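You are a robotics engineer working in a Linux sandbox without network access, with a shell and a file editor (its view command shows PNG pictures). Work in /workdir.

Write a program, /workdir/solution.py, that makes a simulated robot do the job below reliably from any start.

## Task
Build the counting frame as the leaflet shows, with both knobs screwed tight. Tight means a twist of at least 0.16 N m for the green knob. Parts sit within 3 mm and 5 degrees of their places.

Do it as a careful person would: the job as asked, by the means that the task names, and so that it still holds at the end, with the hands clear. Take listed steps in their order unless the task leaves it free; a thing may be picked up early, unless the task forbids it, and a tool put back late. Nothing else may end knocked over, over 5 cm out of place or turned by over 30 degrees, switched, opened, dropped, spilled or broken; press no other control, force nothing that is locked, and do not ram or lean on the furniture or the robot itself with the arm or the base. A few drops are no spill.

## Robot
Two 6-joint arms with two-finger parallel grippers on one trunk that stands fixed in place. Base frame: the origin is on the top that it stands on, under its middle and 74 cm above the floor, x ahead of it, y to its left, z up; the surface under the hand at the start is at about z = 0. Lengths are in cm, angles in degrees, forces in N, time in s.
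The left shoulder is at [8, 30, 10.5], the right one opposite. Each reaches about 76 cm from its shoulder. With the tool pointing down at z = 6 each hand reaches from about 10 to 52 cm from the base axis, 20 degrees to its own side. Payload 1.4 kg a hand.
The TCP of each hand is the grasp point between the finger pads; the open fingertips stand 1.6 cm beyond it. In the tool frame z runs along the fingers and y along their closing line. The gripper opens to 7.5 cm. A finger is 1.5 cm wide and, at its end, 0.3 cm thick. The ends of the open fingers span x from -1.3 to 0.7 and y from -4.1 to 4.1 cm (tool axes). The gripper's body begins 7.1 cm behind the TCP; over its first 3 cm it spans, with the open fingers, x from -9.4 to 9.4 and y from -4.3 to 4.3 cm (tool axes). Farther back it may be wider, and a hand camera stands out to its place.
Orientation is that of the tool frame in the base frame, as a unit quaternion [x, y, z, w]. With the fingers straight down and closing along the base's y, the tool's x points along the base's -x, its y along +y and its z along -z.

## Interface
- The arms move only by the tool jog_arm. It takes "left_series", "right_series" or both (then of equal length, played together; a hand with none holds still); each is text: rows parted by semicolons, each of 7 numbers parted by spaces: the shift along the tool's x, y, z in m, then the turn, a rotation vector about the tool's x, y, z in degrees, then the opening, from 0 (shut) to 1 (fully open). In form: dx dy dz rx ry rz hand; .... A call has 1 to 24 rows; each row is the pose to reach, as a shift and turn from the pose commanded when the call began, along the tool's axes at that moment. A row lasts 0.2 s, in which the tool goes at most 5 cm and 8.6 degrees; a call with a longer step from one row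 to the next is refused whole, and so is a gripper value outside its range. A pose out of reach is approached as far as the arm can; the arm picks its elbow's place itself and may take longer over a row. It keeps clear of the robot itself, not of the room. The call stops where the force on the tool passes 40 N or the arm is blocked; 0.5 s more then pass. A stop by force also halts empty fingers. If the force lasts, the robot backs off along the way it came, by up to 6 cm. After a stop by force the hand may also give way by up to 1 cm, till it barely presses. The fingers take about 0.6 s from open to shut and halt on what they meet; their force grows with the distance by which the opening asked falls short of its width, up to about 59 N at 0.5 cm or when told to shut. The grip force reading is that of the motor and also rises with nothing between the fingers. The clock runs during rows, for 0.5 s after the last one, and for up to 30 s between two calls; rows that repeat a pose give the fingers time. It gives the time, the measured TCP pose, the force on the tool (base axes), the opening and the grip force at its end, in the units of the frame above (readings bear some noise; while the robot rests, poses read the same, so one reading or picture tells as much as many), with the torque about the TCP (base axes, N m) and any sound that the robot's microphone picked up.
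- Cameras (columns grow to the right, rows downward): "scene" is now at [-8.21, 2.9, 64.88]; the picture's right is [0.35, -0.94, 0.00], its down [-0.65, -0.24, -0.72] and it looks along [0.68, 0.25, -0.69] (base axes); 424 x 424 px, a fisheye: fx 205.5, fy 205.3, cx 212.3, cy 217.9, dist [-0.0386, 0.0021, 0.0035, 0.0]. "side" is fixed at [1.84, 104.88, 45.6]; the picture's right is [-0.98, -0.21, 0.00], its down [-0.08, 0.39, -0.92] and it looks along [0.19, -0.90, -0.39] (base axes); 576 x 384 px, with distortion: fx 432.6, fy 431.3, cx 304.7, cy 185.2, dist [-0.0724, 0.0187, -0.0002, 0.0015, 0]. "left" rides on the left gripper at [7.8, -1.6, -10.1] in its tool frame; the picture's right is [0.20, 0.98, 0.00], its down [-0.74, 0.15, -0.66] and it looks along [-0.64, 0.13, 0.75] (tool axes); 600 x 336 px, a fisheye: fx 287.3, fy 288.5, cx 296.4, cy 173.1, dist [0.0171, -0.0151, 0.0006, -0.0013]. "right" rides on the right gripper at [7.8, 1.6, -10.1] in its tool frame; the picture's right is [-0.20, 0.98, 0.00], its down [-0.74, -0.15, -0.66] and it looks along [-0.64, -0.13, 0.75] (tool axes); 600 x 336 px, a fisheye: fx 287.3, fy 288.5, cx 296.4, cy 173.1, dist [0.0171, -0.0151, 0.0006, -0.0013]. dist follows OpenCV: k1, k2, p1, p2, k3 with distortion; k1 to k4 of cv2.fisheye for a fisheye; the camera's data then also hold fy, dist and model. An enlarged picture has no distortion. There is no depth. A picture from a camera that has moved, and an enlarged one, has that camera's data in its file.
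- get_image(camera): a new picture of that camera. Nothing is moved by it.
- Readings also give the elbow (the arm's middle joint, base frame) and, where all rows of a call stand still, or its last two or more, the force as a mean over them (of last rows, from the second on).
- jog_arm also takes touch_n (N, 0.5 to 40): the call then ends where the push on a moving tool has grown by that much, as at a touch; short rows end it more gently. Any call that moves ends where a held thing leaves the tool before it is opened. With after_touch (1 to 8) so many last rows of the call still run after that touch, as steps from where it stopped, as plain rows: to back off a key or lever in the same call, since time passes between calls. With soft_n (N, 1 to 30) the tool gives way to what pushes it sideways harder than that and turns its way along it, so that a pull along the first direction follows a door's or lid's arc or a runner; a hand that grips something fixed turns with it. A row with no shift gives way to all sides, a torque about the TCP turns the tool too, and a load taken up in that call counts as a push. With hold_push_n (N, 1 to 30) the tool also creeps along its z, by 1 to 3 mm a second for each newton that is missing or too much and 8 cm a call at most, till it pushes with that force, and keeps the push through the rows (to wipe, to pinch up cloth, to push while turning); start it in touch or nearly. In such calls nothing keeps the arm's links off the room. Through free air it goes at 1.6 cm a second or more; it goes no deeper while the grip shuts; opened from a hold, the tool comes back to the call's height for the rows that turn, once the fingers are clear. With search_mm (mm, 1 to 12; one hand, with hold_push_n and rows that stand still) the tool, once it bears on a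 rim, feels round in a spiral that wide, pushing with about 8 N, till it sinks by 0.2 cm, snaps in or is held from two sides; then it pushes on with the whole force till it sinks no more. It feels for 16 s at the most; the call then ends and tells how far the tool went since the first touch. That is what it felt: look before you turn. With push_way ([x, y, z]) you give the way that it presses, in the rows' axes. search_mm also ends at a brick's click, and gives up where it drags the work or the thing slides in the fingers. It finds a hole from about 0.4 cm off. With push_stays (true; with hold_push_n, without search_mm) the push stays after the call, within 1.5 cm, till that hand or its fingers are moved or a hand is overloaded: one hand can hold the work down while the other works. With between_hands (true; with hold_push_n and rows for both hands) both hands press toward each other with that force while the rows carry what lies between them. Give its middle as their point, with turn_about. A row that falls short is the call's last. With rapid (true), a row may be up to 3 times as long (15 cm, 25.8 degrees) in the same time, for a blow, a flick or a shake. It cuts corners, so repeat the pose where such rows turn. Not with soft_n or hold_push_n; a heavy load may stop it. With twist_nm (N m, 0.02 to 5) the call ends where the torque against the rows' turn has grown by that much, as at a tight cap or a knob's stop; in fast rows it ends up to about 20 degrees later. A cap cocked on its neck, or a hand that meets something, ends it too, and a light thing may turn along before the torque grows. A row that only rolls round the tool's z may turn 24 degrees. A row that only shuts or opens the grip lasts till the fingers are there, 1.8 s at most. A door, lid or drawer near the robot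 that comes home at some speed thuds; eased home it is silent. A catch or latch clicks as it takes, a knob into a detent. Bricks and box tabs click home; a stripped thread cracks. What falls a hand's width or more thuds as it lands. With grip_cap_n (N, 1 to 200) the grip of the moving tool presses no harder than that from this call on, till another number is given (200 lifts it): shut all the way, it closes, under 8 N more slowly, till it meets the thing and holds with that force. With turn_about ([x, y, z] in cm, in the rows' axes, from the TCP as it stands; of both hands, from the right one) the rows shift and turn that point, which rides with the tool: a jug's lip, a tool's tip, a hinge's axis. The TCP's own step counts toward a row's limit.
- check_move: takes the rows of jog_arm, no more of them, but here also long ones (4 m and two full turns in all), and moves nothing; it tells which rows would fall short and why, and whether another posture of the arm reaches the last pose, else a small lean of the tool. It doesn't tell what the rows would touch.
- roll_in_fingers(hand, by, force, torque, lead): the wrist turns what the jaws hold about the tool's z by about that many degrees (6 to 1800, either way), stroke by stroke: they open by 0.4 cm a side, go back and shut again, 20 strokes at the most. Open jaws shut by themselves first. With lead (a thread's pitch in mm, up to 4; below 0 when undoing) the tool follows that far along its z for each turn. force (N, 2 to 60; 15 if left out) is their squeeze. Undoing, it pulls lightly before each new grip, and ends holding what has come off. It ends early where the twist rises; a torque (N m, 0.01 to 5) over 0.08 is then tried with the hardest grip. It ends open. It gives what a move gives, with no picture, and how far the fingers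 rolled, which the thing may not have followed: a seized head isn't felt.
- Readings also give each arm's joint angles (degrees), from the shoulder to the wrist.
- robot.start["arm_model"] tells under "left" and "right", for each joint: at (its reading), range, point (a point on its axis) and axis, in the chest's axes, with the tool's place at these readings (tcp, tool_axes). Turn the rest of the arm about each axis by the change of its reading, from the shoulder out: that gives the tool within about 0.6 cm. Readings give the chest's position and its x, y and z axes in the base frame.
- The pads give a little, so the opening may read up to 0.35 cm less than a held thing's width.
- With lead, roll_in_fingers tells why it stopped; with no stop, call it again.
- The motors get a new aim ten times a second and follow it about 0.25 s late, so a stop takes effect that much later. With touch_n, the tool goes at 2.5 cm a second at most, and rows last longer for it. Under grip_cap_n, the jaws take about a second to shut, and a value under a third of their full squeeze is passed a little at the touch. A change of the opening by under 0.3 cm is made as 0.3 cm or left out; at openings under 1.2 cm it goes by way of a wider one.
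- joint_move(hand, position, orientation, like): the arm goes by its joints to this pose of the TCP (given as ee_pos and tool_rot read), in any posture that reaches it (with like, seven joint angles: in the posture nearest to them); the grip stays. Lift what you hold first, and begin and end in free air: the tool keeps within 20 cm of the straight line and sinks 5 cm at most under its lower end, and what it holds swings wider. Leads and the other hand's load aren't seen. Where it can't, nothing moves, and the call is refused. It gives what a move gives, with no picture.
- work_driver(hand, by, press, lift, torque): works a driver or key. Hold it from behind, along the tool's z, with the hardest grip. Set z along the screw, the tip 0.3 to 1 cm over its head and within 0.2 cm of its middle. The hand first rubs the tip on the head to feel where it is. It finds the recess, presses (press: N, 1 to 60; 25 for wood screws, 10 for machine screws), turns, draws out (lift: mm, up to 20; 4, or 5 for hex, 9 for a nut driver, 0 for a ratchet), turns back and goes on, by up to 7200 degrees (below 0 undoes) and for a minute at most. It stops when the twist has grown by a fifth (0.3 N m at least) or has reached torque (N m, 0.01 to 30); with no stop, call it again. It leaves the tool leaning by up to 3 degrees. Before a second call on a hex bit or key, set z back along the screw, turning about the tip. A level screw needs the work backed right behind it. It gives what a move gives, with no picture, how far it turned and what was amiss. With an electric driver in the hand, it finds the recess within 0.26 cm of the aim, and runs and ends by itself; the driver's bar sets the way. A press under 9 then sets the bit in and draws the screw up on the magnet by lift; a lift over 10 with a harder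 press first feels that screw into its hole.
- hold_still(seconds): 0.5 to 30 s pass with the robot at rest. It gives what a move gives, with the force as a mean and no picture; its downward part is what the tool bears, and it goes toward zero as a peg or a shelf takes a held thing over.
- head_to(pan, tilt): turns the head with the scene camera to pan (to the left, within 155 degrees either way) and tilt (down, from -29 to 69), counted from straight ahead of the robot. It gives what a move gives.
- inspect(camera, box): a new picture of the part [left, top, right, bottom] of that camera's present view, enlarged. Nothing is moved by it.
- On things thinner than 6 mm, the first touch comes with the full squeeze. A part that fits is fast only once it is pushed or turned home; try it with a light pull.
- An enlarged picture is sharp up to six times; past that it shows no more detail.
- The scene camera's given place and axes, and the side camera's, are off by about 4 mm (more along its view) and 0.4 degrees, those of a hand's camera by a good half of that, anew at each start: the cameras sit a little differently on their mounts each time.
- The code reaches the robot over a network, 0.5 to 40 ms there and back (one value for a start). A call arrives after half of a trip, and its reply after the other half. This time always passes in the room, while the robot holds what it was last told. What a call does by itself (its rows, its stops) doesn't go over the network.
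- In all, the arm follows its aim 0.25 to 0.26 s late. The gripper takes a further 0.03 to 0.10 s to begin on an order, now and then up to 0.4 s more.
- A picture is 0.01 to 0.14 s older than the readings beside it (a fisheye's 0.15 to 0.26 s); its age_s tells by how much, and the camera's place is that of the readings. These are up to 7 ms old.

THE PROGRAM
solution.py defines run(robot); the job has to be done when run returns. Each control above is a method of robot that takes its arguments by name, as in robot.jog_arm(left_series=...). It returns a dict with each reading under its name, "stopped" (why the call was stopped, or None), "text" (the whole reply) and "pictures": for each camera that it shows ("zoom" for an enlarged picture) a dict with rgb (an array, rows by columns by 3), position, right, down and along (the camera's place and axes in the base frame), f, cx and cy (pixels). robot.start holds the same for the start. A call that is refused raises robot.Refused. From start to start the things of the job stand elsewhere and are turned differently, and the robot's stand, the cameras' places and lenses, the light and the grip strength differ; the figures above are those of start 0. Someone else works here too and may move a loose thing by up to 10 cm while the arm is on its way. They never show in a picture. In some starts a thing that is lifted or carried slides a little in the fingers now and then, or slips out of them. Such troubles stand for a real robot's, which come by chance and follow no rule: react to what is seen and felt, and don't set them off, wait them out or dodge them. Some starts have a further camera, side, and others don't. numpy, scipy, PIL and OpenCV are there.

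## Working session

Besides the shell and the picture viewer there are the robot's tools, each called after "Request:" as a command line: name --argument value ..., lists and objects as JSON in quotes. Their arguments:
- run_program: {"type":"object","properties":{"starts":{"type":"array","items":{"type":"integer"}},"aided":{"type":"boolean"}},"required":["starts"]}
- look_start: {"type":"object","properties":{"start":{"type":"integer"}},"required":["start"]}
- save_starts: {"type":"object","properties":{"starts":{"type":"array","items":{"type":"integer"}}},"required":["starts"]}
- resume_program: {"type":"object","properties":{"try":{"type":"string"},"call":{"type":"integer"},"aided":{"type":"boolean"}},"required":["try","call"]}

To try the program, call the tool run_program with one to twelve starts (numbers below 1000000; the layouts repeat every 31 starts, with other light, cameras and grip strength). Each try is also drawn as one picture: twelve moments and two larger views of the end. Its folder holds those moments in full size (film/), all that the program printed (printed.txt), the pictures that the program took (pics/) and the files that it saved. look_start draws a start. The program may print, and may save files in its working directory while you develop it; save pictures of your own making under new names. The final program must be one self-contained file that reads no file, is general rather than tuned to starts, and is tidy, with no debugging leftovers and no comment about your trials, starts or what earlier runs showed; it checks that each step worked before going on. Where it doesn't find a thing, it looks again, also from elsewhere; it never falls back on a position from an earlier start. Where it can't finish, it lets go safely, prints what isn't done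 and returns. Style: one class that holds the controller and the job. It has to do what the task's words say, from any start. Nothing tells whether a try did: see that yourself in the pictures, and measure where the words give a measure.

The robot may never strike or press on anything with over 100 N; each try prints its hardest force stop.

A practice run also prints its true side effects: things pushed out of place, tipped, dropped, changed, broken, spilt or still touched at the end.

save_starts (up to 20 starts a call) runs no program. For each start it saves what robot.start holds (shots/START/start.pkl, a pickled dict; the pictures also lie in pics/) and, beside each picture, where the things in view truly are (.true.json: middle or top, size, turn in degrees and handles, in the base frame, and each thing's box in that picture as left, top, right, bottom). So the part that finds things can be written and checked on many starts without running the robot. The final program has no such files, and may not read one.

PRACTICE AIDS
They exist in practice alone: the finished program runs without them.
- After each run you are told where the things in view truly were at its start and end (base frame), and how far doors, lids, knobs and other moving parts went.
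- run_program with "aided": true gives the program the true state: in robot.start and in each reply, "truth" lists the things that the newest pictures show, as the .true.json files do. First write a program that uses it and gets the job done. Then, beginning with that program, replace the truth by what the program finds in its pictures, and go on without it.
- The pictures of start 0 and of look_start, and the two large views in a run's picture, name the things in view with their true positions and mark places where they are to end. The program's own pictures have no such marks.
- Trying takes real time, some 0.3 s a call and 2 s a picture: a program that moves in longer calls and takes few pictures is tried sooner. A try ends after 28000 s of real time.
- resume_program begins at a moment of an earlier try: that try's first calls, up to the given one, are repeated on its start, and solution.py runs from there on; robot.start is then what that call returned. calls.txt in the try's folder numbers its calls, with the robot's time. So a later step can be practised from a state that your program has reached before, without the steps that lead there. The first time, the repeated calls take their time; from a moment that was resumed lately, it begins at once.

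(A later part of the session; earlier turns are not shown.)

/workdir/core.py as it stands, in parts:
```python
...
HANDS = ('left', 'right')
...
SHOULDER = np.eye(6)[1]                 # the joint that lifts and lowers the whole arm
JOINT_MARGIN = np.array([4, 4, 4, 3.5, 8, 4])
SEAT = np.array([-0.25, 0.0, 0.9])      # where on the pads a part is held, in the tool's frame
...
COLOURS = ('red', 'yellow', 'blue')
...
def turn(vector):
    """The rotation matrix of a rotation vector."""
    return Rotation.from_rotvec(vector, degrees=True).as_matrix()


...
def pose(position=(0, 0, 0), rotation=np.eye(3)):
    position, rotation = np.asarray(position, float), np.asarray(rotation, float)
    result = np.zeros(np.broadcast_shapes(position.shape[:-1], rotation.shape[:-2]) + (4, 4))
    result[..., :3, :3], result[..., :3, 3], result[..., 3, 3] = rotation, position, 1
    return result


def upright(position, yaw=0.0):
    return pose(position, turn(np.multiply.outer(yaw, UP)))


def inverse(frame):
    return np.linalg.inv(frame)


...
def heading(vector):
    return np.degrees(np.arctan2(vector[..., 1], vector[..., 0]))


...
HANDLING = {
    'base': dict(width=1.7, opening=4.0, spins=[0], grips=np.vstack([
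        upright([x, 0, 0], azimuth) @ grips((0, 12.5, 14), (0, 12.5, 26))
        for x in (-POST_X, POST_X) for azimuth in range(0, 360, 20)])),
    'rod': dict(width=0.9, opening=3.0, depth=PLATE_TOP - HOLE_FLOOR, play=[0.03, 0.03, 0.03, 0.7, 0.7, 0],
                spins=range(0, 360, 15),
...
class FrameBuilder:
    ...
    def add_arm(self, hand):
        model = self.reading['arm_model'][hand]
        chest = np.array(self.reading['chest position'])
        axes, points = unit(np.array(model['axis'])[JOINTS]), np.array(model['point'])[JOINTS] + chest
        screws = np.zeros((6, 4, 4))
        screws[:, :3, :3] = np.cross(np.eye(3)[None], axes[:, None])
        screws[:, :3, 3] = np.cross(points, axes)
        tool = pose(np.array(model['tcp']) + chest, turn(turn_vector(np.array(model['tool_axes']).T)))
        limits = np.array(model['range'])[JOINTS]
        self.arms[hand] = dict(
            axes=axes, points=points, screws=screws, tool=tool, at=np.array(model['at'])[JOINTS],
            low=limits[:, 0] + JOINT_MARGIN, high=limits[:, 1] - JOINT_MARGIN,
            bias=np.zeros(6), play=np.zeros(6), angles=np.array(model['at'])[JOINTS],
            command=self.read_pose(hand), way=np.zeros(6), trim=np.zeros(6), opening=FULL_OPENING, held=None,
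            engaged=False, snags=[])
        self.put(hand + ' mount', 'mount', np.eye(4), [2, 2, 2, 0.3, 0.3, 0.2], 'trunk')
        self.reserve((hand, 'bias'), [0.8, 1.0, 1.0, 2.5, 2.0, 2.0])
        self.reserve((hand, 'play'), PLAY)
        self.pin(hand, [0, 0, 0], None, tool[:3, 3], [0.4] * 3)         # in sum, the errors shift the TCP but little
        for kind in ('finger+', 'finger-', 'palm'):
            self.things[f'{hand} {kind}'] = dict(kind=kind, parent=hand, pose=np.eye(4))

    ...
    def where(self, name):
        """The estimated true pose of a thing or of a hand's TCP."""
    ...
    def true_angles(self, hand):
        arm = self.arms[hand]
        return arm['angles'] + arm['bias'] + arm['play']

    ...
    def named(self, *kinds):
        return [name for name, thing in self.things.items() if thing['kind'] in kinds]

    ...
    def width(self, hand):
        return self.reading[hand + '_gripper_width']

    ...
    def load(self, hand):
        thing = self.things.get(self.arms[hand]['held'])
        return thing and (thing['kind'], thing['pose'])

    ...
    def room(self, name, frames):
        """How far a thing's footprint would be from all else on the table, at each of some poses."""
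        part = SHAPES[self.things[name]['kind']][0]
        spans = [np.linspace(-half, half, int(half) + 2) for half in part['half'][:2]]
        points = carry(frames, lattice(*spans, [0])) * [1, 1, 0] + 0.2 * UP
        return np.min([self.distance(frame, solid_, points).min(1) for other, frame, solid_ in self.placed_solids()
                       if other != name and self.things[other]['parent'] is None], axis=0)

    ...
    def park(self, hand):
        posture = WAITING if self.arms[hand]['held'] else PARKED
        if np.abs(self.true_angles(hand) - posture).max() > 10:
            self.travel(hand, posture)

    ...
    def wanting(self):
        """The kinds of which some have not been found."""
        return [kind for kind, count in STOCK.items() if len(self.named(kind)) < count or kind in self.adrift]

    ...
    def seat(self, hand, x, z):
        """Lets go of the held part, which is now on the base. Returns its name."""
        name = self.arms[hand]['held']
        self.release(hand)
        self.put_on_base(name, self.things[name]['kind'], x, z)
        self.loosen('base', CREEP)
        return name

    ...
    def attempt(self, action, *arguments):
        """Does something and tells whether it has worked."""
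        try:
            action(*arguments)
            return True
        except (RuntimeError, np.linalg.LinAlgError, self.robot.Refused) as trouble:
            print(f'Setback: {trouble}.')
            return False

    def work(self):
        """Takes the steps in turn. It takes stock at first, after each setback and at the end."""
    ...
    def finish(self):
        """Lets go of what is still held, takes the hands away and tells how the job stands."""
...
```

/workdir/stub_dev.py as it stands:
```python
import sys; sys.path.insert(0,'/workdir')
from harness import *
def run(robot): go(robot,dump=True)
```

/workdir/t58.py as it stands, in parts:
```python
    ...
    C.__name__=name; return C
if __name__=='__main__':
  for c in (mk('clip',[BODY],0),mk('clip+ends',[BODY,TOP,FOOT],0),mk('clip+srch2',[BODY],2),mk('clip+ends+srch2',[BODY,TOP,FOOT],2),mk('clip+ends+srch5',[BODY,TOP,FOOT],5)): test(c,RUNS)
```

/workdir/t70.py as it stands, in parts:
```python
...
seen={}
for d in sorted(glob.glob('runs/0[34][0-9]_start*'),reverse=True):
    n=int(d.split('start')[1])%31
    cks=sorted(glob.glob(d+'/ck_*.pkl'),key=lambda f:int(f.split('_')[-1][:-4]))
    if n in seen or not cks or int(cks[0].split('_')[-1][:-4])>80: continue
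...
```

```bash
cd /workdir && cat > kin.py <<'EOF'
"""planning-only rehearsal on made-up layouts"""
import sys,glob,pickle,time,io,contextlib
from core import *
import core
np.set_printoptions(precision=1,suppress=True,linewidth=170)
class Rb:
    class Refused(Exception): pass
class K(FrameBuilder):
    def setw(s,hand,w):
        s.reading[hand+'_gripper_width']=w
        for kind,side in(('finger+',.5),('finger-',-.5)): s.things[f'{hand} {kind}']['pose']=pose([0,side*w,0])
    def seta(s,hand,a):
        arm=s.arms[hand]; arm['angles']=np.clip(a-arm['bias']-arm['play'],arm['low']-JOINT_MARGIN+.5,arm['high']+JOINT_MARGIN-.5)
        if arm['opening']>0: s.setw(hand,arm['opening'])
    def follow(s,hand,path,ease=False,push=0,**k):
        s.seta(hand,np.reshape(path,(-1,6))[-1]); s.reading[hand+'_torque']=[0,0,.12+(.3 if any(t>2160 and x not in s.tight for x,t in s.turned.items()) else 0)]
    def set_opening(s,hand,o):
        s.arms[hand]['opening']=o
        if o>0: s.setw(hand,o)
    def shut(s,hand,name): s.arms[hand]['opening']=0; s.setw(hand,HANDLING[s.things[name]['kind']]['width'])
    def settle(s,hand,posture,points,within): s.seta(hand,np.where(SHOULDER,s.true_angles(hand),posture))
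    def nod(s,hand,angle): s.seta(hand,np.where(SHOULDER,angle,s.true_angles(hand))); return 0
    def picture(s,*a): return None
    head_view=look=peer=picture
    def watch(s,hand,*names):
        n=s.arms[hand]['held']
        if n and names==(n,):
            r=s.random.normal(size=6)*[.2,0,.2,0,2,0]; seat=pose(SEAT); s.things[n]['pose']=seat@pose(r[:3],turn(r[3:]))@inverse(seat)@s.things[n]['pose']
    def shows(s,*a): return True
    def rods_risen(s,v): return False
    def survey(s):
        for h in HANDS: s.park(h)
    def tighten(s,x): s.turned[x]=max(s.turned[x],1900); super().tighten(x)
    def shift_base(s,handle,frames,hand,grip):
        print('shift',hand,frames[-1][:2,3]-frames[0][:2,3],round((heading(frames[-1][:3,0])-heading(frames[0][:3,0])+180)%360-180)); super().shift_base(handle,frames,hand,grip)
    def set_down(s,hand,spots): print('down',s.arms[hand]['held']); super().set_down(hand,spots)
def firsts():
    seen={}
    for d in sorted(glob.glob('runs/0[34][0-9]_start*'),reverse=True):
        n=int(d.split('start')[1])%31
        cks=sorted(glob.glob(d+'/ck_*.pkl'),key=lambda f:int(f.split('_')[-1][:-4]))
        if n in seen or not cks or int(cks[0].split('_')[-1][:-4])>80: continue
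        seen[n]=cks[0]
    return [seen[k] for k in sorted(seen)]
def loadk(f):
    b=K.__new__(K); b.__dict__.update(pickle.load(open(f,'rb'))); b.turned={-9.8:0,9.8:0}; b.setbacks=0; b.robot=Rb; b.reading=dict(b.reading)
    for a in b.arms.values(): a.setdefault('snags',[]); a.setdefault('engaged',False)
    return b
def make(seed):
    F=firsts(); r=np.random.default_rng(seed)
    while True:
        b=loadk(F[r.integers(len(F))])
        if b.wanting() or 'tray' not in b.things or 'holder' not in b.things: continue
        groups=[['base'],['holder']+b.named('rod'),['tray']+b.named(*COLOURS),['rail'],['knob 1'],['knob 2']]
        ok=True
        for g in groups[:3][::-1]+groups[3:]:
            p0={n:b.things[n]['pose'] for n in g}; c=p0[g[0]][:3,3]*[1,1,0]
            for t in range(60):
                d=np.append(r.uniform(-1,1,2)*(8 if len(g)==1 else 5),0); yaw=r.uniform(-180,180) if g==['base'] else r.uniform(-25,25)
                M=upright(c+d,yaw)@pose(-c); at=c+d
                for n in g: b.things[n]['pose']=M@p0[n]
                lim={'base':([10,-18],[31,25]),'holder':([27,-42],[48,6]),'tray':([24,13],[35,55]),'rail':([28,-38],[43,34])}.get(g[0],([9,-48],[52,25]))
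                if np.any(at[:2]<lim[0]) or np.any(at[:2]>lim[1]): continue
                others={n:b.things.pop(n) for n in g[1:]}
                gap=b.room(g[0],b.where(g[0])[None])[0]; b.things.update(others)
                if gap>(1.2 if g==['base'] else 2): break
            else:
                for n in g: b.things[n]['pose']=p0[n]
        b.random=np.random.default_rng(0); return b
if __name__=='__main__':
    for seed in range(int(sys.argv[1]),int(sys.argv[2])):
        b=make(seed); w=b.where('base'); t=time.time(); o=io.StringIO()
        with contextlib.redirect_stdout(o): b.work(); b.finish()
        print(seed,w[:2,3],round(heading(w[:3,0])),f'{time.time()-t:.0f}s',o.getvalue().replace('\n',' | ').replace('Setback: ','!')[:420],flush=True)
EOF
export OMP_NUM_THREADS=1 OPENBLAS_NUM_THREADS=1; timeout 500 python3 kin.py 0 2
```

```text
0 [28.5  3. ] -98 18s The counting frame is built. | 
1 [23.8 16.8] -97 17s The counting frame is built. | 
```

```bash
cd /workdir && mkdir -p kin0 && cp core.py kin.py kin0/ && ln -sfn /workdir/runs kin0/runs && cd kin0 && export OMP_NUM_THREADS=1 OPENBLAS_NUM_THREADS=1 && (nohup python3 kin.py 2 80 > a.txt 2>&1 &) && (nohup python3 kin.py 80 160 > b.txt 2>&1 &) ; cd /workdir; cp stub_dev.py solution.py; sed -i 's/dump=True/dump=False/' solution.py; cat solution.py
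```

```text
import sys; sys.path.insert(0,'/workdir')
from harness import *
def run(robot): go(robot,dump=False)
```

Request:
run_program --starts '[125,127,129,130,132,133,134,136,140,141,142,145]' --aided true

```text
start 125: the program ran to its end; ended at 958 s after 379 calls; force stops 0; side effects: none; picture: runs/045_start125/film.png
truly, at the start (base frame, cm): counting frame base middle [17.5, 23.6, 9.3], turned -86.0 degrees; wooden rod middle [31.4, 0.6, 8.5], turned -74.0 degrees; wooden rod middle [32.7, -3.7, 8.5], turned -74.0 degrees; wooden rod middle [33.9, -8.0, 8.5], turned -74.0 degrees; red wooden bead middle [30.5, 50.5, 1.8], turned -85.0 degrees; red wooden bead middle [24.7, 43.5, 1.8], turned -85.0 degrees; yellow wooden bead middle [23.6, 56.3, 1.8], turned -85.0 degrees; yellow wooden bead middle [37.5, 44.7, 1.8], turned -85.0 degrees; yellow wooden bead middle [29.9, 56.9, 1.8], turned -85.0 degrees; blue wooden bead middle [24.2, 49.9, 1.8], turned -85.0 degrees; blue wooden bead middle [31.1, 44.1, 1.8], turned -85.0 degrees; blue wooden bead middle [36.3, 57.5, 1.8], turned -85.0 degrees; blue wooden bead middle [36.9, 51.1, 1.8], turned -85.0 degrees; top rail middle [28.5, 23.9, 0.9], turned 89.0 degrees; green knob middle [52.2, -11.1, 1.2], turned 126.0 degrees; green knob middle [36.6, 9.9, 1.2], turned -61.0 degrees
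truly, at the end (base frame, cm): counting frame base middle [17.4, 13.9, 10.0], turned -120.0 degrees; wooden rod middle [31.4, 0.6, 8.5], turned -74.0 degrees; wooden rod middle [32.7, -3.7, 8.5], turned -74.0 degrees; wooden rod middle [33.9, -8.0, 8.5], turned -74.0 degrees; red wooden bead middle [30.5, 50.5, 1.8], turned -85.0 degrees; red wooden bead middle [24.7, 43.5, 1.8], turned -85.0 degrees; yellow wooden bead middle [23.6, 56.3, 1.8], turned -85.0 degrees; yellow wooden bead middle [37.5, 44.7, 1.8], turned -85.0 degrees; yellow wooden bead middle [29.9, 56.9, 1.8], turned -85.0 degrees; blue wooden bead middle [24.2, 49.9, 1.8], turned -85.0 degrees; blue wooden bead middle [31.1, 44.1, 1.8], turned -85.0 degrees; blue wooden bead middle [36.3, 57.5, 1.8], turned -85.0 degrees; blue wooden bead middle [36.9, 51.1, 1.8], turned -85.0 degrees; top rail middle [28.5, 23.9, 0.9], turned 89.0 degrees; green knob middle [52.2, -11.1, 1.2], turned 126.0 degrees; green knob middle [36.6, 9.9, 1.2], turned -61.0 degrees
NOTE shift base left [ -2. -12.] -30  [17.5, 23.6, 9.3] yaw -86.0 tilt 0  >  [17.4, 13.9, 10.0] yaw -120.0 tilt 5 | est-true [ 0.15 -0.22 -0.7 ] lean 0.0 [shift_base: call 46 t=117.8 @46]
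Setback: the base was not found. [shift_base: call 46 t=117.8 @46]
Setback: the base was not found. [shift_base: call 46 t=117.8 @46]
Setback: the base was not found. [shift_base: call 46 t=117.8 @46]
Setback: the base was not found. [shift_base: call 46 t=117.8 @46]
Setback: the base was not found. [shift_base: call 46 t=117.8 @46]
Setback: the base was not found. [shift_base: call 46 t=117.8 @46]
Not done: a rod, a rod, a rod, a red bead, a red bead, a yellow bead, a yellow bead, a yellow bead, a blue bead, a blue bead, a blue bead, a blue bead, a rail, a knob, a  [shift_base: call 46 t=117.8 @46]
real time 1148 calls 379 t 957.9 [shift_base: call 46 t=117.8 @46]

start 127: the program ran to its end; ended at 1646 s after 890 calls; force stops 0; side effects: none; picture: runs/045_start127/film.png
truly, at the start (base frame, cm): counting frame base middle [29.0, -3.1, 9.3], turned -96.0 degrees; wooden rod middle [34.9, -23.3, 8.5], turned -111.0 degrees; wooden rod middle [33.2, -27.5, 8.5], turned -111.0 degrees; wooden rod middle [32.0, -32.0, 8.5], turned -112.0 degrees; red wooden bead middle [32.4, 29.9, 1.8], turned -107.0 degrees; red wooden bead middle [24.5, 25.6, 1.8], turned -107.0 degrees; yellow wooden bead middle [28.2, 37.8, 1.8], turned -107.0 degrees; yellow wooden bead middle [36.7, 21.9, 1.8], turned -107.0 degrees; yellow wooden bead middle [34.3, 36.0, 1.8], turned -107.0 degrees; blue wooden bead middle [26.3, 31.7, 1.8], turned -107.0 degrees; blue wooden bead middle [30.6, 23.7, 1.8], turned -107.0 degrees; blue wooden bead middle [40.4, 34.1, 1.8], turned -107.0 degrees; blue wooden bead middle [38.6, 28.0, 1.8], turned -107.0 degrees; top rail middle [41.5, -2.8, 0.9], turned -88.0 degrees; green knob middle [10.9, -14.1, 1.2], turned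 178.0 degrees; green knob middle [45.0, -36.3, 1.2], turned 166.0 degrees
truly, at the end (base frame, cm): counting frame base middle [28.7, -2.8, 9.3], turned -99.0 degrees; wooden rod middle [27.9, -7.7, 8.7], turned -62.0 degrees; wooden rod middle [29.5, 2.1, 8.7], turned -31.0 degrees; wooden rod middle [28.7, -2.8, 8.7], turned -43.0 degrees; red wooden bead middle [29.5, 2.1, 4.1], turned 174.0 degrees; red wooden bead middle [29.5, 2.1, 6.7], turned -101.0 degrees; yellow wooden bead middle [28.7, -2.8, 9.3], turned 146.0 degrees; yellow wooden bead middle [28.7, -2.8, 6.7], turned -171.0 degrees; yellow wooden bead middle [28.7, -2.8, 4.1], turned -170.0 degrees; blue wooden bead middle [27.9, -7.8, 11.9], turned 160.0 degrees; blue wooden bead middle [28.0, -7.7, 4.1], turned -170.0 degrees; blue wooden bead middle [27.9, -7.7, 9.3], turned -170.0 degrees; blue wooden bead middle [27.9, -7.7, 6.7], turned -170.0 degrees; top rail middle [28.7, -2.8, 16.7], turned -99.0 degrees; green knob middle [30.3, 6.8, 18.7], turned -123.0 degrees; green knob middle [27.1, -12.5, 18.7], turned -154.0 degrees
The counting frame is built. [tighten(9.8,) @747]
real time 2256 calls 890 t 1642.2 [tighten(9.8,) @747]

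start 129: the program ran to its end; ended at 1647 s after 963 calls; force stops 0; side effects: none; picture: runs/045_start129/film.png
truly, at the start (base frame, cm): counting frame base middle [14.8, -9.9, 9.3], turned -68.0 degrees; wooden rod middle [32.4, -28.1, 8.5], turned -120.0 degrees; wooden rod middle [30.2, -32.3, 8.5], turned -120.0 degrees; wooden rod middle [27.9, -35.9, 8.5], turned -120.0 degrees; red wooden bead middle [33.9, 24.5, 1.8], turned -54.0 degrees; red wooden bead middle [32.5, 15.5, 1.8], turned -54.0 degrees; yellow wooden bead middle [24.9, 25.9, 1.8], turned -54.0 degrees; yellow wooden bead middle [42.8, 23.1, 1.8], turned -54.0 degrees; yellow wooden bead middle [30.1, 29.7, 1.8], turned -54.0 degrees; blue wooden bead middle [28.7, 20.7, 1.8], turned -54.0 degrees; blue wooden bead middle [37.6, 19.3, 1.8], turned -54.0 degrees; blue wooden bead middle [35.3, 33.4, 1.8], turned -54.0 degrees; blue wooden bead middle [39.1, 28.2, 1.8], turned -54.0 degrees; top rail middle [38.1, -10.5, 0.9], turned 82.0 degrees; green knob middle [35.7, -47.1, 1.2], turned -128.0 degrees; green knob middle [18.7, -40.9, 1.2], turned 157.0 degrees
truly, at the end (base frame, cm): counting frame base middle [14.3, -10.2, 9.3], turned -73.0 degrees; wooden rod middle [14.3, -10.2, 8.7], turned -58.0 degrees; wooden rod middle [15.8, -14.9, 8.7], turned -40.0 degrees; wooden rod middle [12.9, -5.4, 8.7], turned -13.0 degrees; red wooden bead middle [12.8, -5.5, 6.7], turned -118.0 degrees; red wooden bead middle [12.8, -5.5, 4.1], turned -46.0 degrees; yellow wooden bead middle [14.3, -10.1, 9.3], turned -82.0 degrees; yellow wooden bead middle [14.3, -10.1, 6.7], turned -118.0 degrees; yellow wooden bead middle [14.3, -10.1, 4.1], turned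 -152.0 degrees; blue wooden bead middle [15.9, -14.9, 6.7], turned -135.0 degrees; blue wooden bead middle [15.8, -14.9, 4.1], turned -119.0 degrees; blue wooden bead middle [15.8, -14.9, 9.3], turned -119.0 degrees; blue wooden bead middle [15.8, -14.9, 11.9], turned -134.0 degrees; top rail middle [14.4, -10.1, 16.7], turned 107.0 degrees; green knob middle [11.5, -0.8, 18.7], turned -12.0 degrees; green knob middle [17.2, -19.5, 18.7], turned 164.0 degrees
The counting frame is built. [tighten(9.8,) @767]
real time 2356 calls 963 t 1643.9 [tighten(9.8,) @767]

start 130: the program ran to its end; ended at 1620 s after 930 calls; force stops 0; side effects: none; picture: runs/045_start130/film.png
truly, at the start (base frame, cm): counting frame base middle [22.1, 16.9, 9.3], turned 15.0 degrees; wooden rod middle [35.5, 0.2, 8.5], turned -61.0 degrees; wooden rod middle [37.7, -3.8, 8.5], turned -61.0 degrees; wooden rod middle [39.9, -7.7, 8.5], turned -61.0 degrees; red wooden bead middle [24.6, 50.7, 1.8], turned -74.0 degrees; red wooden bead middle [20.2, 42.7, 1.8], turned -74.0 degrees; yellow wooden bead middle [16.6, 55.0, 1.8], turned -74.0 degrees; yellow wooden bead middle [32.5, 46.3, 1.8], turned -74.0 degrees; yellow wooden bead middle [22.8, 56.8, 1.8], turned -74.0 degrees; blue wooden bead middle [18.4, 48.9, 1.8], turned -74.0 degrees; blue wooden bead middle [26.3, 44.5, 1.8], turned -74.0 degrees; blue wooden bead middle [28.9, 58.6, 1.8], turned -74.0 degrees; blue wooden bead middle [30.7, 52.4, 1.8], turned -74.0 degrees; top rail middle [42.0, 18.7, 0.9], turned 76.0 degrees; green knob middle [16.5, -9.9, 1.2], turned 136.0 degrees; green knob middle [18.4, 1.4, 1.2], turned -112.0 degrees
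truly, at the end (base frame, cm): counting frame base middle [22.3, 16.2, 9.3], turned 7.0 degrees; wooden rod middle [22.3, 16.2, 8.7], turned -96.0 degrees; wooden rod middle [17.4, 15.6, 8.7], turned -96.0 degrees; wooden rod middle [27.3, 16.8, 8.7], turned -82.0 degrees; red wooden bead middle [17.4, 15.7, 6.7], turned 173.0 degrees; red wooden bead middle [17.4, 15.6, 4.1], turned 129.0 degrees; yellow wooden bead middle [22.4, 16.3, 6.7], turned -154.0 degrees; yellow wooden bead middle [22.4, 16.2, 4.1], turned -148.0 degrees; yellow wooden bead middle [22.4, 16.3, 9.3], turned -72.0 degrees; blue wooden bead middle [27.3, 16.9, 11.9], turned -171.0 degrees; blue wooden bead middle [27.3, 16.8, 4.1], turned -142.0 degrees; blue wooden bead middle [27.2, 16.9, 9.3], turned -141.0 degrees; blue wooden bead middle [27.3, 16.8, 6.7], turned -142.0 degrees; top rail middle [22.3, 16.2, 16.7], turned -173.0 degrees; green knob middle [32.1, 17.4, 18.7], turned -163.0 degrees; green knob middle [12.6, 15.1, 18.7], turned -107.0 degrees
Setback: the rod 3 sticks in the holder. [fit_rod('rod', -5.0, 0.7) @37]
Setback: the knob 2 is not where it was. [start_knob('knob', -9.8, 19.3) @514]
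The counting frame is built. [tighten(9.8,) @764]
real time 2306 calls 930 t 1617.8 [tighten(9.8,) @764]

start 132: the program ran to its end; ended at 1540 s after 891 calls; force stops 0; side effects: none; picture: runs/045_start132/film.png
truly, at the start (base frame, cm): counting frame base middle [22.0, -0.9, 9.3], turned 77.0 degrees; wooden rod middle [36.2, -16.7, 8.5], turned -90.0 degrees; wooden rod middle [36.2, -21.2, 8.5], turned -90.0 degrees; wooden rod middle [35.7, -25.8, 8.5], turned -94.0 degrees; red wooden bead middle [28.4, 31.8, 1.8], turned -100.0 degrees; red wooden bead middle [21.1, 26.5, 1.8], turned -100.0 degrees; yellow wooden bead middle [23.2, 39.1, 1.8], turned -100.0 degrees; yellow wooden bead middle [33.7, 24.4, 1.8], turned -100.0 degrees; yellow wooden bead middle [29.5, 38.1, 1.8], turned -100.0 degrees; blue wooden bead middle [22.1, 32.8, 1.8], turned -100.0 degrees; blue wooden bead middle [27.4, 25.5, 1.8], turned -100.0 degrees; blue wooden bead middle [35.8, 37.0, 1.8], turned -100.0 degrees; blue wooden bead middle [34.7, 30.7, 1.8], turned -100.0 degrees; top rail middle [40.6, 2.2, 0.9], turned -118.0 degrees; green knob middle [12.3, -20.0, 1.2], turned -53.0 degrees; green knob middle [43.7, -17.8, 1.2], turned 96.0 degrees
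truly, at the end (base frame, cm): counting frame base middle [22.2, -1.0, 9.3], turned 75.0 degrees; wooden rod middle [23.5, 3.9, 8.7], turned -47.0 degrees; wooden rod middle [20.9, -5.8, 8.7], turned -45.0 degrees; wooden rod middle [22.2, -1.0, 8.7], turned -48.0 degrees; red wooden bead middle [20.9, -5.8, 4.1], turned 171.0 degrees; red wooden bead middle [20.9, -5.8, 6.7], turned -121.0 degrees; yellow wooden bead middle [22.1, -1.0, 9.3], turned 116.0 degrees; yellow wooden bead middle [22.2, -1.1, 6.7], turned -163.0 degrees; yellow wooden bead middle [22.1, -1.0, 4.1], turned 173.0 degrees; blue wooden bead middle [23.5, 3.8, 11.9], turned 139.0 degrees; blue wooden bead middle [23.5, 3.8, 9.3], turned 169.0 degrees; blue wooden bead middle [23.5, 3.8, 6.7], turned -172.0 degrees; blue wooden bead middle [23.5, 3.8, 4.1], turned -174.0 degrees; top rail middle [22.2, -0.9, 16.7], turned -105.0 degrees; green knob middle [24.7, 8.5, 18.7], turned 41.0 degrees; green knob middle [19.7, -10.5, 18.7], turned 145.0 degrees
Setback: the knob 1 is not where it was. [start_knob('knob', 9.8, 19.3) @555]
The counting frame is built. [tighten(9.8,) @748]
real time 2200 calls 891 t 1537.3 [tighten(9.8,) @748]

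start 133: the program ran to its end; ended at 1538 s after 866 calls; force stops 0; side effects: none; picture: runs/045_start133/film.png
truly, at the start (base frame, cm): counting frame base middle [21.9, -2.6, 9.3], turned 138.0 degrees; wooden rod middle [35.1, -27.9, 8.5], turned -87.0 degrees; wooden rod middle [35.3, -32.4, 8.5], turned -87.0 degrees; wooden rod middle [35.5, -36.9, 8.5], turned -87.0 degrees; red wooden bead middle [27.5, 26.7, 1.8], turned -109.0 degrees; red wooden bead middle [19.4, 22.8, 1.8], turned -109.0 degrees; yellow wooden bead middle [23.5, 34.9, 1.8], turned -109.0 degrees; yellow wooden bead middle [31.5, 18.6, 1.8], turned -109.0 degrees; yellow wooden bead middle [29.6, 32.8, 1.8], turned -109.0 degrees; blue wooden bead middle [21.4, 28.8, 1.8], turned -109.0 degrees; blue wooden bead middle [25.4, 20.7, 1.8], turned -109.0 degrees; blue wooden bead middle [35.6, 30.7, 1.8], turned -109.0 degrees; blue wooden bead middle [33.5, 24.7, 1.8], turned -109.0 degrees; top rail middle [41.8, -8.6, 0.9], turned 102.0 degrees; green knob middle [26.2, -26.0, 1.2], turned 131.0 degrees; green knob middle [26.0, -31.8, 1.2], turned -166.0 degrees
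truly, at the end (base frame, cm): counting frame base middle [22.0, -3.1, 9.3], turned 138.0 degrees; wooden rod middle [25.7, -6.5, 8.7], turned -39.0 degrees; wooden rod middle [22.0, -3.1, 8.7], turned -36.0 degrees; wooden rod middle [18.3, 0.2, 8.7], turned -9.0 degrees; red wooden bead middle [25.6, -6.5, 6.7], turned 175.0 degrees; red wooden bead middle [25.7, -6.4, 4.1], turned -137.0 degrees; yellow wooden bead middle [22.0, -3.1, 9.3], turned 148.0 degrees; yellow wooden bead middle [22.0, -3.1, 6.7], turned -143.0 degrees; yellow wooden bead middle [22.0, -3.1, 4.1], turned 162.0 degrees; blue wooden bead middle [18.2, 0.2, 11.9], turned 158.0 degrees; blue wooden bead middle [18.3, 0.3, 4.1], turned -92.0 degrees; blue wooden bead middle [18.2, 0.3, 9.3], turned -169.0 degrees; blue wooden bead middle [18.2, 0.2, 6.7], turned -169.0 degrees; top rail middle [21.9, -3.1, 16.7], turned 138.0 degrees; green knob middle [29.3, -9.7, 18.7], turned -155.0 degrees; green knob middle [14.7, 3.5, 18.7], turned -58.0 degrees
The counting frame is built. [tighten(9.8,) @721]
real time 2234 calls 866 t 1534.4 [tighten(9.8,) @721]

start 134: the program ran to its end; ended at 1522 s after 877 calls; force stops 0; side effects: none; picture: runs/045_start134/film.png
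truly, at the start (base frame, cm): counting frame base middle [20.1, -5.6, 9.3], turned 62.0 degrees; wooden rod middle [36.0, -33.9, 8.5], turned -119.0 degrees; wooden rod middle [33.8, -37.9, 8.5], turned -119.0 degrees; wooden rod middle [31.7, -41.8, 8.5], turned -119.0 degrees; red wooden bead middle [33.5, 23.4, 1.8], turned -72.0 degrees; red wooden bead middle [29.3, 15.4, 1.8], turned -72.0 degrees; yellow wooden bead middle [25.4, 27.6, 1.8], turned -72.0 degrees; yellow wooden bead middle [41.5, 19.3, 1.8], turned -72.0 degrees; yellow wooden bead middle [31.5, 29.5, 1.8], turned -72.0 degrees; blue wooden bead middle [27.4, 21.5, 1.8], turned -72.0 degrees; blue wooden bead middle [35.4, 17.3, 1.8], turned -72.0 degrees; blue wooden bead middle [37.6, 31.5, 1.8], turned -72.0 degrees; blue wooden bead middle [39.6, 25.4, 1.8], turned -72.0 degrees; top rail middle [41.7, -10.0, 0.9], turned 59.0 degrees; green knob middle [14.1, -28.9, 1.2], turned 76.0 degrees; green knob middle [19.9, -24.7, 1.2], turned 28.0 degrees
truly, at the end (base frame, cm): counting frame base middle [20.1, -5.6, 9.3], turned 61.0 degrees; wooden rod middle [20.1, -5.6, 8.7], turned -28.0 degrees; wooden rod middle [22.5, -1.2, 8.7], turned -42.0 degrees; wooden rod middle [17.7, -10.0, 8.7], turned -24.0 degrees; red wooden bead middle [17.8, -10.0, 6.7], turned -147.0 degrees; red wooden bead middle [17.7, -10.0, 4.1], turned -68.0 degrees; yellow wooden bead middle [20.1, -5.7, 9.3], turned -88.0 degrees; yellow wooden bead middle [20.1, -5.7, 6.7], turned -148.0 degrees; yellow wooden bead middle [20.1, -5.7, 4.1], turned -163.0 degrees; blue wooden bead middle [22.4, -1.3, 6.7], turned -164.0 degrees; blue wooden bead middle [22.4, -1.2, 4.1], turned -132.0 degrees; blue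 wooden bead middle [22.5, -1.3, 9.3], turned -163.0 degrees; blue wooden bead middle [22.5, -1.3, 11.9], turned -143.0 degrees; top rail middle [20.1, -5.6, 16.7], turned 61.0 degrees; green knob middle [24.8, 3.0, 18.7], turned -140.0 degrees; green knob middle [15.4, -14.2, 18.7], turned 62.0 degrees
  [568] !! None ["right hand out of reach, approached as far as the arm can: row 1 (row 1: the arm would meet the robot's body; short by 0.4 cm and 1.0 degrees)"] [start_knob('knob', 9.8, 19.3) @558]
The counting frame is built. [tighten(9.8,) @742]
real time 2186 calls 877 t 1518.2 [tighten(9.8,) @742]

start 136: the program ran to its end; ended at 1657 s after 858 calls; force stops 0; side effects: none; picture: runs/045_start136/film.png
truly, at the start (base frame, cm): counting frame base middle [20.5, 13.1, 9.3], turned -43.0 degrees; wooden rod middle [25.0, -14.0, 8.5], turned -61.0 degrees; wooden rod middle [27.2, -17.9, 8.5], turned -61.0 degrees; wooden rod middle [29.4, -21.8, 8.5], turned -61.0 degrees; red wooden bead middle [26.4, 41.0, 1.8], turned -83.0 degrees; red wooden bead middle [20.8, 33.9, 1.8], turned -83.0 degrees; yellow wooden bead middle [19.3, 46.6, 1.8], turned -83.0 degrees; yellow wooden bead middle [33.5, 35.4, 1.8], turned -83.0 degrees; yellow wooden bead middle [25.6, 47.3, 1.8], turned -83.0 degrees; blue wooden bead middle [20.0, 40.2, 1.8], turned -83.0 degrees; blue wooden bead middle [27.1, 34.6, 1.8], turned -83.0 degrees; blue wooden bead middle [32.0, 48.1, 1.8], turned -83.0 degrees; blue wooden bead middle [32.7, 41.7, 1.8], turned -83.0 degrees; top rail middle [40.3, 15.0, 0.9], turned -82.0 degrees; green knob middle [18.4, -2.6, 1.2], turned -173.0 degrees; green knob middle [17.5, -13.2, 1.2], turned 173.0 degrees
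truly, at the end (base frame, cm): counting frame base middle [48.4, -25.1, 9.3], turned 128.0 degrees; wooden rod middle [45.4, -21.1, 8.7], turned 116.0 degrees; wooden rod middle [51.5, -29.1, 8.7], turned 159.0 degrees; wooden rod middle [48.4, -25.1, 8.7], turned 158.0 degrees; red wooden bead middle [51.5, -29.1, 4.1], turned -3.0 degrees; red wooden bead middle [51.4, -29.1, 6.7], turned -44.0 degrees; yellow wooden bead middle [48.3, -25.2, 9.3], turned -28.0 degrees; yellow wooden bead middle [48.4, -25.2, 4.1], turned 32.0 degrees; yellow wooden bead middle [48.3, -25.1, 6.7], turned 15.0 degrees; blue wooden bead middle [45.3, -21.1, 11.9], turned 2.0 degrees; blue wooden bead middle [45.3, -21.1, 9.3], turned 18.0 degrees; blue wooden bead middle [45.3, -21.2, 6.7], turned 18.0 degrees; blue wooden bead middle [45.4, -21.1, 4.1], turned 16.0 degrees; top rail middle [48.4, -25.0, 16.7], turned 128.0 degrees; green knob middle [19.0, -1.1, 1.2], turned -172.0 degrees; green knob middle [17.5, -13.2, 1.2], turned 173.0 degrees
Setback: the right hand does not line up. [start_knob('knob', -9.8, 19.3) @591]
Setback: a part is missing. [thread_bead('red', -5.0, 4.1) @670]
Setback: a part is missing. [fit_rod('rod', -5.0, 0.7) @726]
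Setback: a part is missing. [fit_rod('rod', -5.0, 0.7) @770]
Setback: a part is missing. [fit_rod('rod', -5.0, 0.7) @814]
Setback: a part is missing. [fit_rod('rod', -5.0, 0.7) @858]
Not done: a rod, a red bead, a red bead, a blue bead, a blue bead, a knob, a knob, tightening a knob, tightening a knob. [fit_rod('rod', -5.0, 0.7) @858]
real time 1883 calls 858 t 1657.4 [fit_rod('rod', -5.0, 0.7) @858]

start 140: the program ran to its end; ended at 1465 s after 857 calls; force stops 0; side effects: none; picture: runs/045_start140/film.png
truly, at the start (base frame, cm): counting frame base middle [28.1, -16.9, 9.3], turned -3.0 degrees; wooden rod middle [30.9, -39.0, 8.5], turned -89.0 degrees; wooden rod middle [31.0, -43.5, 8.5], turned -89.0 degrees; wooden rod middle [31.0, -47.9, 8.5], turned -89.0 degrees; red wooden bead middle [22.0, 6.2, 1.8], turned -81.0 degrees; red wooden bead middle [16.7, -1.1, 1.8], turned -81.0 degrees; yellow wooden bead middle [14.7, 11.5, 1.8], turned -81.0 degrees; yellow wooden bead middle [29.3, 0.9, 1.8], turned -81.0 degrees; yellow wooden bead middle [21.0, 12.5, 1.8], turned -81.0 degrees; blue wooden bead middle [15.7, 5.2, 1.8], turned -81.0 degrees; blue wooden bead middle [23.0, -0.1, 1.8], turned -81.0 degrees; blue wooden bead middle [27.3, 13.5, 1.8], turned -81.0 degrees; blue wooden bead middle [28.3, 7.2, 1.8], turned -81.0 degrees; top rail middle [40.8, -36.7, 0.9], turned -97.0 degrees; green knob middle [51.2, -40.6, 1.2], turned 12.0 degrees; green knob middle [15.8, -25.4, 1.2], turned 102.0 degrees
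truly, at the end (base frame, cm): counting frame base middle [28.6, -15.9, 9.3], turned -9.0 degrees; wooden rod middle [33.6, -16.7, 8.7], turned -65.0 degrees; wooden rod middle [23.7, -15.2, 8.7], turned -86.0 degrees; wooden rod middle [28.6, -15.9, 8.7], turned -51.0 degrees; red wooden bead middle [23.8, -15.2, 6.7], turned -150.0 degrees; red wooden bead middle [23.7, -15.2, 4.1], turned -134.0 degrees; yellow wooden bead middle [28.6, -15.9, 4.1], turned -131.0 degrees; yellow wooden bead middle [28.7, -15.9, 9.3], turned -86.0 degrees; yellow wooden bead middle [28.7, -15.9, 6.7], turned -132.0 degrees; blue wooden bead middle [33.6, -16.7, 4.1], turned -131.0 degrees; blue wooden bead middle [33.6, -16.6, 6.7], turned -117.0 degrees; blue wooden bead middle [33.6, -16.6, 11.9], turned -117.0 degrees; blue wooden bead middle [33.6, -16.6, 9.3], turned -116.0 degrees; top rail middle [28.6, -16.0, 16.7], turned -9.0 degrees; green knob middle [19.0, -14.4, 18.7], turned 16.0 degrees; green knob middle [38.3, -17.4, 18.7], turned -172.0 degrees
  [797] !! None ["right hand out of reach, approached as far as the arm can: row 1 (row 1: the arm can't take that pose from this posture; short by 0.0 cm and 3.0 degrees [tighten(9.8,) @700]
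The counting frame is built. [tighten(9.8,) @700]
real time 2183 calls 857 t 1461.3 [tighten(9.8,) @700]

start 141: the program ran to its end; ended at 1882 s after 1056 calls; force stops 0; side effects: none; picture: runs/045_start141/film.png
truly, at the start (base frame, cm): counting frame base middle [10.0, -13.4, 9.3], turned 180.0 degrees; wooden rod middle [38.9, -22.5, 8.5], turned -111.0 degrees; wooden rod middle [37.3, -26.7, 8.5], turned -111.0 degrees; wooden rod middle [35.6, -30.9, 8.5], turned -111.0 degrees; red wooden bead middle [35.2, 35.4, 1.8], turned -113.0 degrees; red wooden bead middle [26.8, 32.0, 1.8], turned -113.0 degrees; yellow wooden bead middle [31.8, 43.8, 1.8], turned -113.0 degrees; yellow wooden bead middle [38.5, 27.0, 1.8], turned -113.0 degrees; yellow wooden bead middle [37.7, 41.3, 1.8], turned -113.0 degrees; blue wooden bead middle [29.3, 37.9, 1.8], turned -113.0 degrees; blue wooden bead middle [32.6, 29.5, 1.8], turned -113.0 degrees; blue wooden bead middle [43.6, 38.7, 1.8], turned -113.0 degrees; blue wooden bead middle [41.0, 32.8, 1.8], turned -113.0 degrees; top rail middle [28.2, -5.2, 0.9], turned -83.0 degrees; green knob middle [40.0, 7.4, 1.2], turned -59.0 degrees; green knob middle [18.0, -26.9, 1.2], turned -146.0 degrees
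truly, at the end (base frame, cm): counting frame base middle [10.0, -14.8, 9.3], turned -173.0 degrees; wooden rod middle [15.0, -14.1, 8.7], turned -45.0 degrees; wooden rod middle [5.0, -15.4, 8.7], turned -10.0 degrees; wooden rod middle [10.0, -14.8, 8.7], turned -16.0 degrees; red wooden bead middle [15.0, -14.1, 6.7], turned -179.0 degrees; red wooden bead middle [15.0, -14.2, 4.1], turned 137.0 degrees; yellow wooden bead middle [10.1, -14.8, 6.7], turned 122.0 degrees; yellow wooden bead middle [10.1, -14.8, 9.3], turned 166.0 degrees; yellow wooden bead middle [10.0, -14.8, 4.1], turned 168.0 degrees; blue wooden bead middle [5.1, -15.4, 6.7], turned 106.0 degrees; blue wooden bead middle [5.1, -15.4, 4.1], turned 153.0 degrees; blue wooden bead middle [5.1, -15.5, 11.9], turned 136.0 degrees; blue wooden bead middle [5.1, -15.5, 9.3], turned 125.0 degrees; top rail middle [9.9, -14.8, 16.7], turned -173.0 degrees; green knob middle [19.7, -13.5, 18.7], turned -59.0 degrees; green knob middle [0.3, -16.0, 18.7], turned -152.0 degrees
NOTE shift base left [2. 4.] -345  [10.0, -13.4, 9.3] yaw 180.0 tilt 0  >  [11.8, -11.0, 9.3] yaw -166.0 tilt 0 | est-true [0.15 0.05 0.  ] lean 0.0 [shift_base: call 34 t=79.5 @34]
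NOTE shift base left [0. 2.] 0  [11.8, -11.0, 9.3] yaw -166.0 tilt 0  >  [11.8, -10.5, 9.3] yaw -167.0 tilt 0 | est-true [-0.21 -0.04  0.  ] lean 0.0 [shift_base: call 57 t=131.3 @57]
The counting frame is built. [tighten(9.8,) @821]
real time 2590 calls 1056 t 1879.5 [tighten(9.8,) @821]

start 142: the program ran to its end; ended at 1052 s after 612 calls; force stops 0; side effects: none; picture: runs/045_start142/film.png
truly, at the start (base frame, cm): counting frame base middle [23.1, 3.3, 9.3], turned 11.0 degrees; wooden rod middle [27.0, -9.5, 8.5], turned -67.0 degrees; wooden rod middle [28.8, -13.7, 8.5], turned -67.0 degrees; wooden rod middle [30.5, -17.8, 8.5], turned -67.0 degrees; red wooden bead middle [28.9, 45.7, 1.8], turned -98.0 degrees; red wooden bead middle [21.7, 40.2, 1.8], turned -98.0 degrees; yellow wooden bead middle [23.4, 52.9, 1.8], turned -98.0 degrees; yellow wooden bead middle [34.4, 38.5, 1.8], turned -98.0 degrees; yellow wooden bead middle [29.7, 52.1, 1.8], turned -98.0 degrees; blue wooden bead middle [22.5, 46.6, 1.8], turned -98.0 degrees; blue wooden bead middle [28.0, 39.4, 1.8], turned -98.0 degrees; blue wooden bead middle [36.1, 51.2, 1.8], turned -98.0 degrees; blue wooden bead middle [35.2, 44.9, 1.8], turned -98.0 degrees; top rail middle [42.2, 4.8, 0.9], turned 93.0 degrees; green knob middle [29.8, 26.9, 1.2], turned -77.0 degrees; green knob middle [26.1, 18.7, 1.2], turned -106.0 degrees
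truly, at the end (base frame, cm): counting frame base middle [23.0, 3.4, 9.3], turned 11.0 degrees; wooden rod middle [18.1, 2.4, 8.7], turned -87.0 degrees; wooden rod middle [23.1, 3.3, 8.7], turned -90.0 degrees; wooden rod middle [28.0, 4.3, 8.7], turned -52.0 degrees; red wooden bead middle [18.1, 2.4, 4.1], turned 141.0 degrees; red wooden bead middle [18.1, 2.4, 6.7], turned 110.0 degrees; yellow wooden bead middle [23.1, 3.4, 6.7], turned 140.0 degrees; yellow wooden bead middle [23.2, 3.3, 9.3], turned -152.0 degrees; yellow wooden bead middle [23.1, 3.3, 4.1], turned 172.0 degrees; blue wooden bead middle [28.0, 4.3, 11.9], turned 174.0 degrees; blue wooden bead middle [28.0, 4.3, 4.1], turned -173.0 degrees; blue wooden bead middle [28.0, 4.3, 9.3], turned -157.0 degrees; blue wooden bead middle [27.9, 4.2, 6.7], turned -158.0 degrees; top rail middle [38.5, 4.7, 1.6], turned 94.0 degrees; green knob middle [29.8, 26.9, 1.2], turned -77.0 degrees; green knob middle [26.1, 18.7, 1.2], turned -106.0 degrees
  [485] !! stopped in row 4 (right hand): the held thing left the tool; the commanded pose is now the measured one ['stopped in row 4 (right hand): the held thing left th [fit_rail('rail', 0.0, 15.8) @470]
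Setback: the rail has slipped out of the right hand. [fit_rail('rail', 0.0, 15.8) @470]
Setback: the left hand has not got hold of the rail. [fit_rail('rail', 0.0, 15.8) @508]
Setback: the left hand has not got hold of the rail. [fit_rail('rail', 0.0, 15.8) @534]
Setback: the left hand has not got hold of the rail. [fit_rail('rail', 0.0, 15.8) @560]
Setback: the rail is not where it was. [fit_rail('rail', 0.0, 15.8) @586]
Setback: the rail is not where it was. [fit_rail('rail', 0.0, 15.8) @603]
Not done: a rail, a knob, a knob, tightening a knob, tightening a knob. [fit_rail('rail', 0.0, 15.8) @603]
real time 1350 calls 612 t 1052.1 [fit_rail('rail', 0.0, 15.8) @603]

start 145: the program ran to its end; ended at 1484 s after 820 calls; force stops 0; side effects: none; picture: runs/045_start145/film.png
truly, at the start (base frame, cm): counting frame base middle [24.5, 8.9, 9.3], turned 153.0 degrees; wooden rod middle [38.5, -9.8, 8.5], turned -109.0 degrees; wooden rod middle [37.0, -14.0, 8.5], turned -109.0 degrees; wooden rod middle [35.6, -18.3, 8.5], turned -109.0 degrees; red wooden bead middle [29.4, 44.1, 1.8], turned -75.0 degrees; red wooden bead middle [24.9, 36.2, 1.8], turned -75.0 degrees; yellow wooden bead middle [21.5, 48.6, 1.8], turned -75.0 degrees; yellow wooden bead middle [37.3, 39.6, 1.8], turned -75.0 degrees; yellow wooden bead middle [27.7, 50.3, 1.8], turned -75.0 degrees; blue wooden bead middle [23.2, 42.4, 1.8], turned -75.0 degrees; blue wooden bead middle [31.1, 37.9, 1.8], turned -75.0 degrees; blue wooden bead middle [33.9, 52.0, 1.8], turned -75.0 degrees; blue wooden bead middle [35.6, 45.8, 1.8], turned -75.0 degrees; top rail middle [41.7, 14.2, 0.9], turned 81.0 degrees; green knob middle [6.3, -10.0, 1.2], turned 65.0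 degrees; green knob middle [47.4, -6.3, 1.2], turned 156.0 degrees
truly, at the end (base frame, cm): counting frame base middle [25.4, 9.7, 9.3], turned 150.0 degrees; wooden rod middle [29.7, 7.2, 8.7], turned -124.0 degrees; wooden rod middle [25.4, 9.7, 8.7], turned -108.0 degrees; wooden rod middle [21.0, 12.2, 8.7], turned -63.0 degrees; red wooden bead middle [29.7, 7.2, 4.1], turned -168.0 degrees; red wooden bead middle [29.6, 7.2, 6.7], turned -178.0 degrees; yellow wooden bead middle [25.4, 9.7, 9.3], turned 166.0 degrees; yellow wooden bead middle [25.4, 9.7, 6.7], turned -138.0 degrees; yellow wooden bead middle [25.4, 9.7, 4.1], turned -153.0 degrees; blue wooden bead middle [21.0, 12.1, 11.9], turned -176.0 degrees; blue wooden bead middle [21.1, 12.2, 4.1], turned -154.0 degrees; blue wooden bead middle [21.0, 12.2, 9.3], turned -177.0 degrees; blue wooden bead middle [21.0, 12.1, 6.7], turned -155.0 degrees; top rail middle [25.4, 9.7, 16.7], turned 150.0 degrees; green knob middle [16.9, 14.6, 18.7], turned 94.0 degrees; green knob middle [33.9, 4.8, 18.7], turned 150.0 degrees
The counting frame is built. [tighten(9.8,) @657]
real time 2150 calls 820 t 1479.9 [tighten(9.8,) @657]
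```

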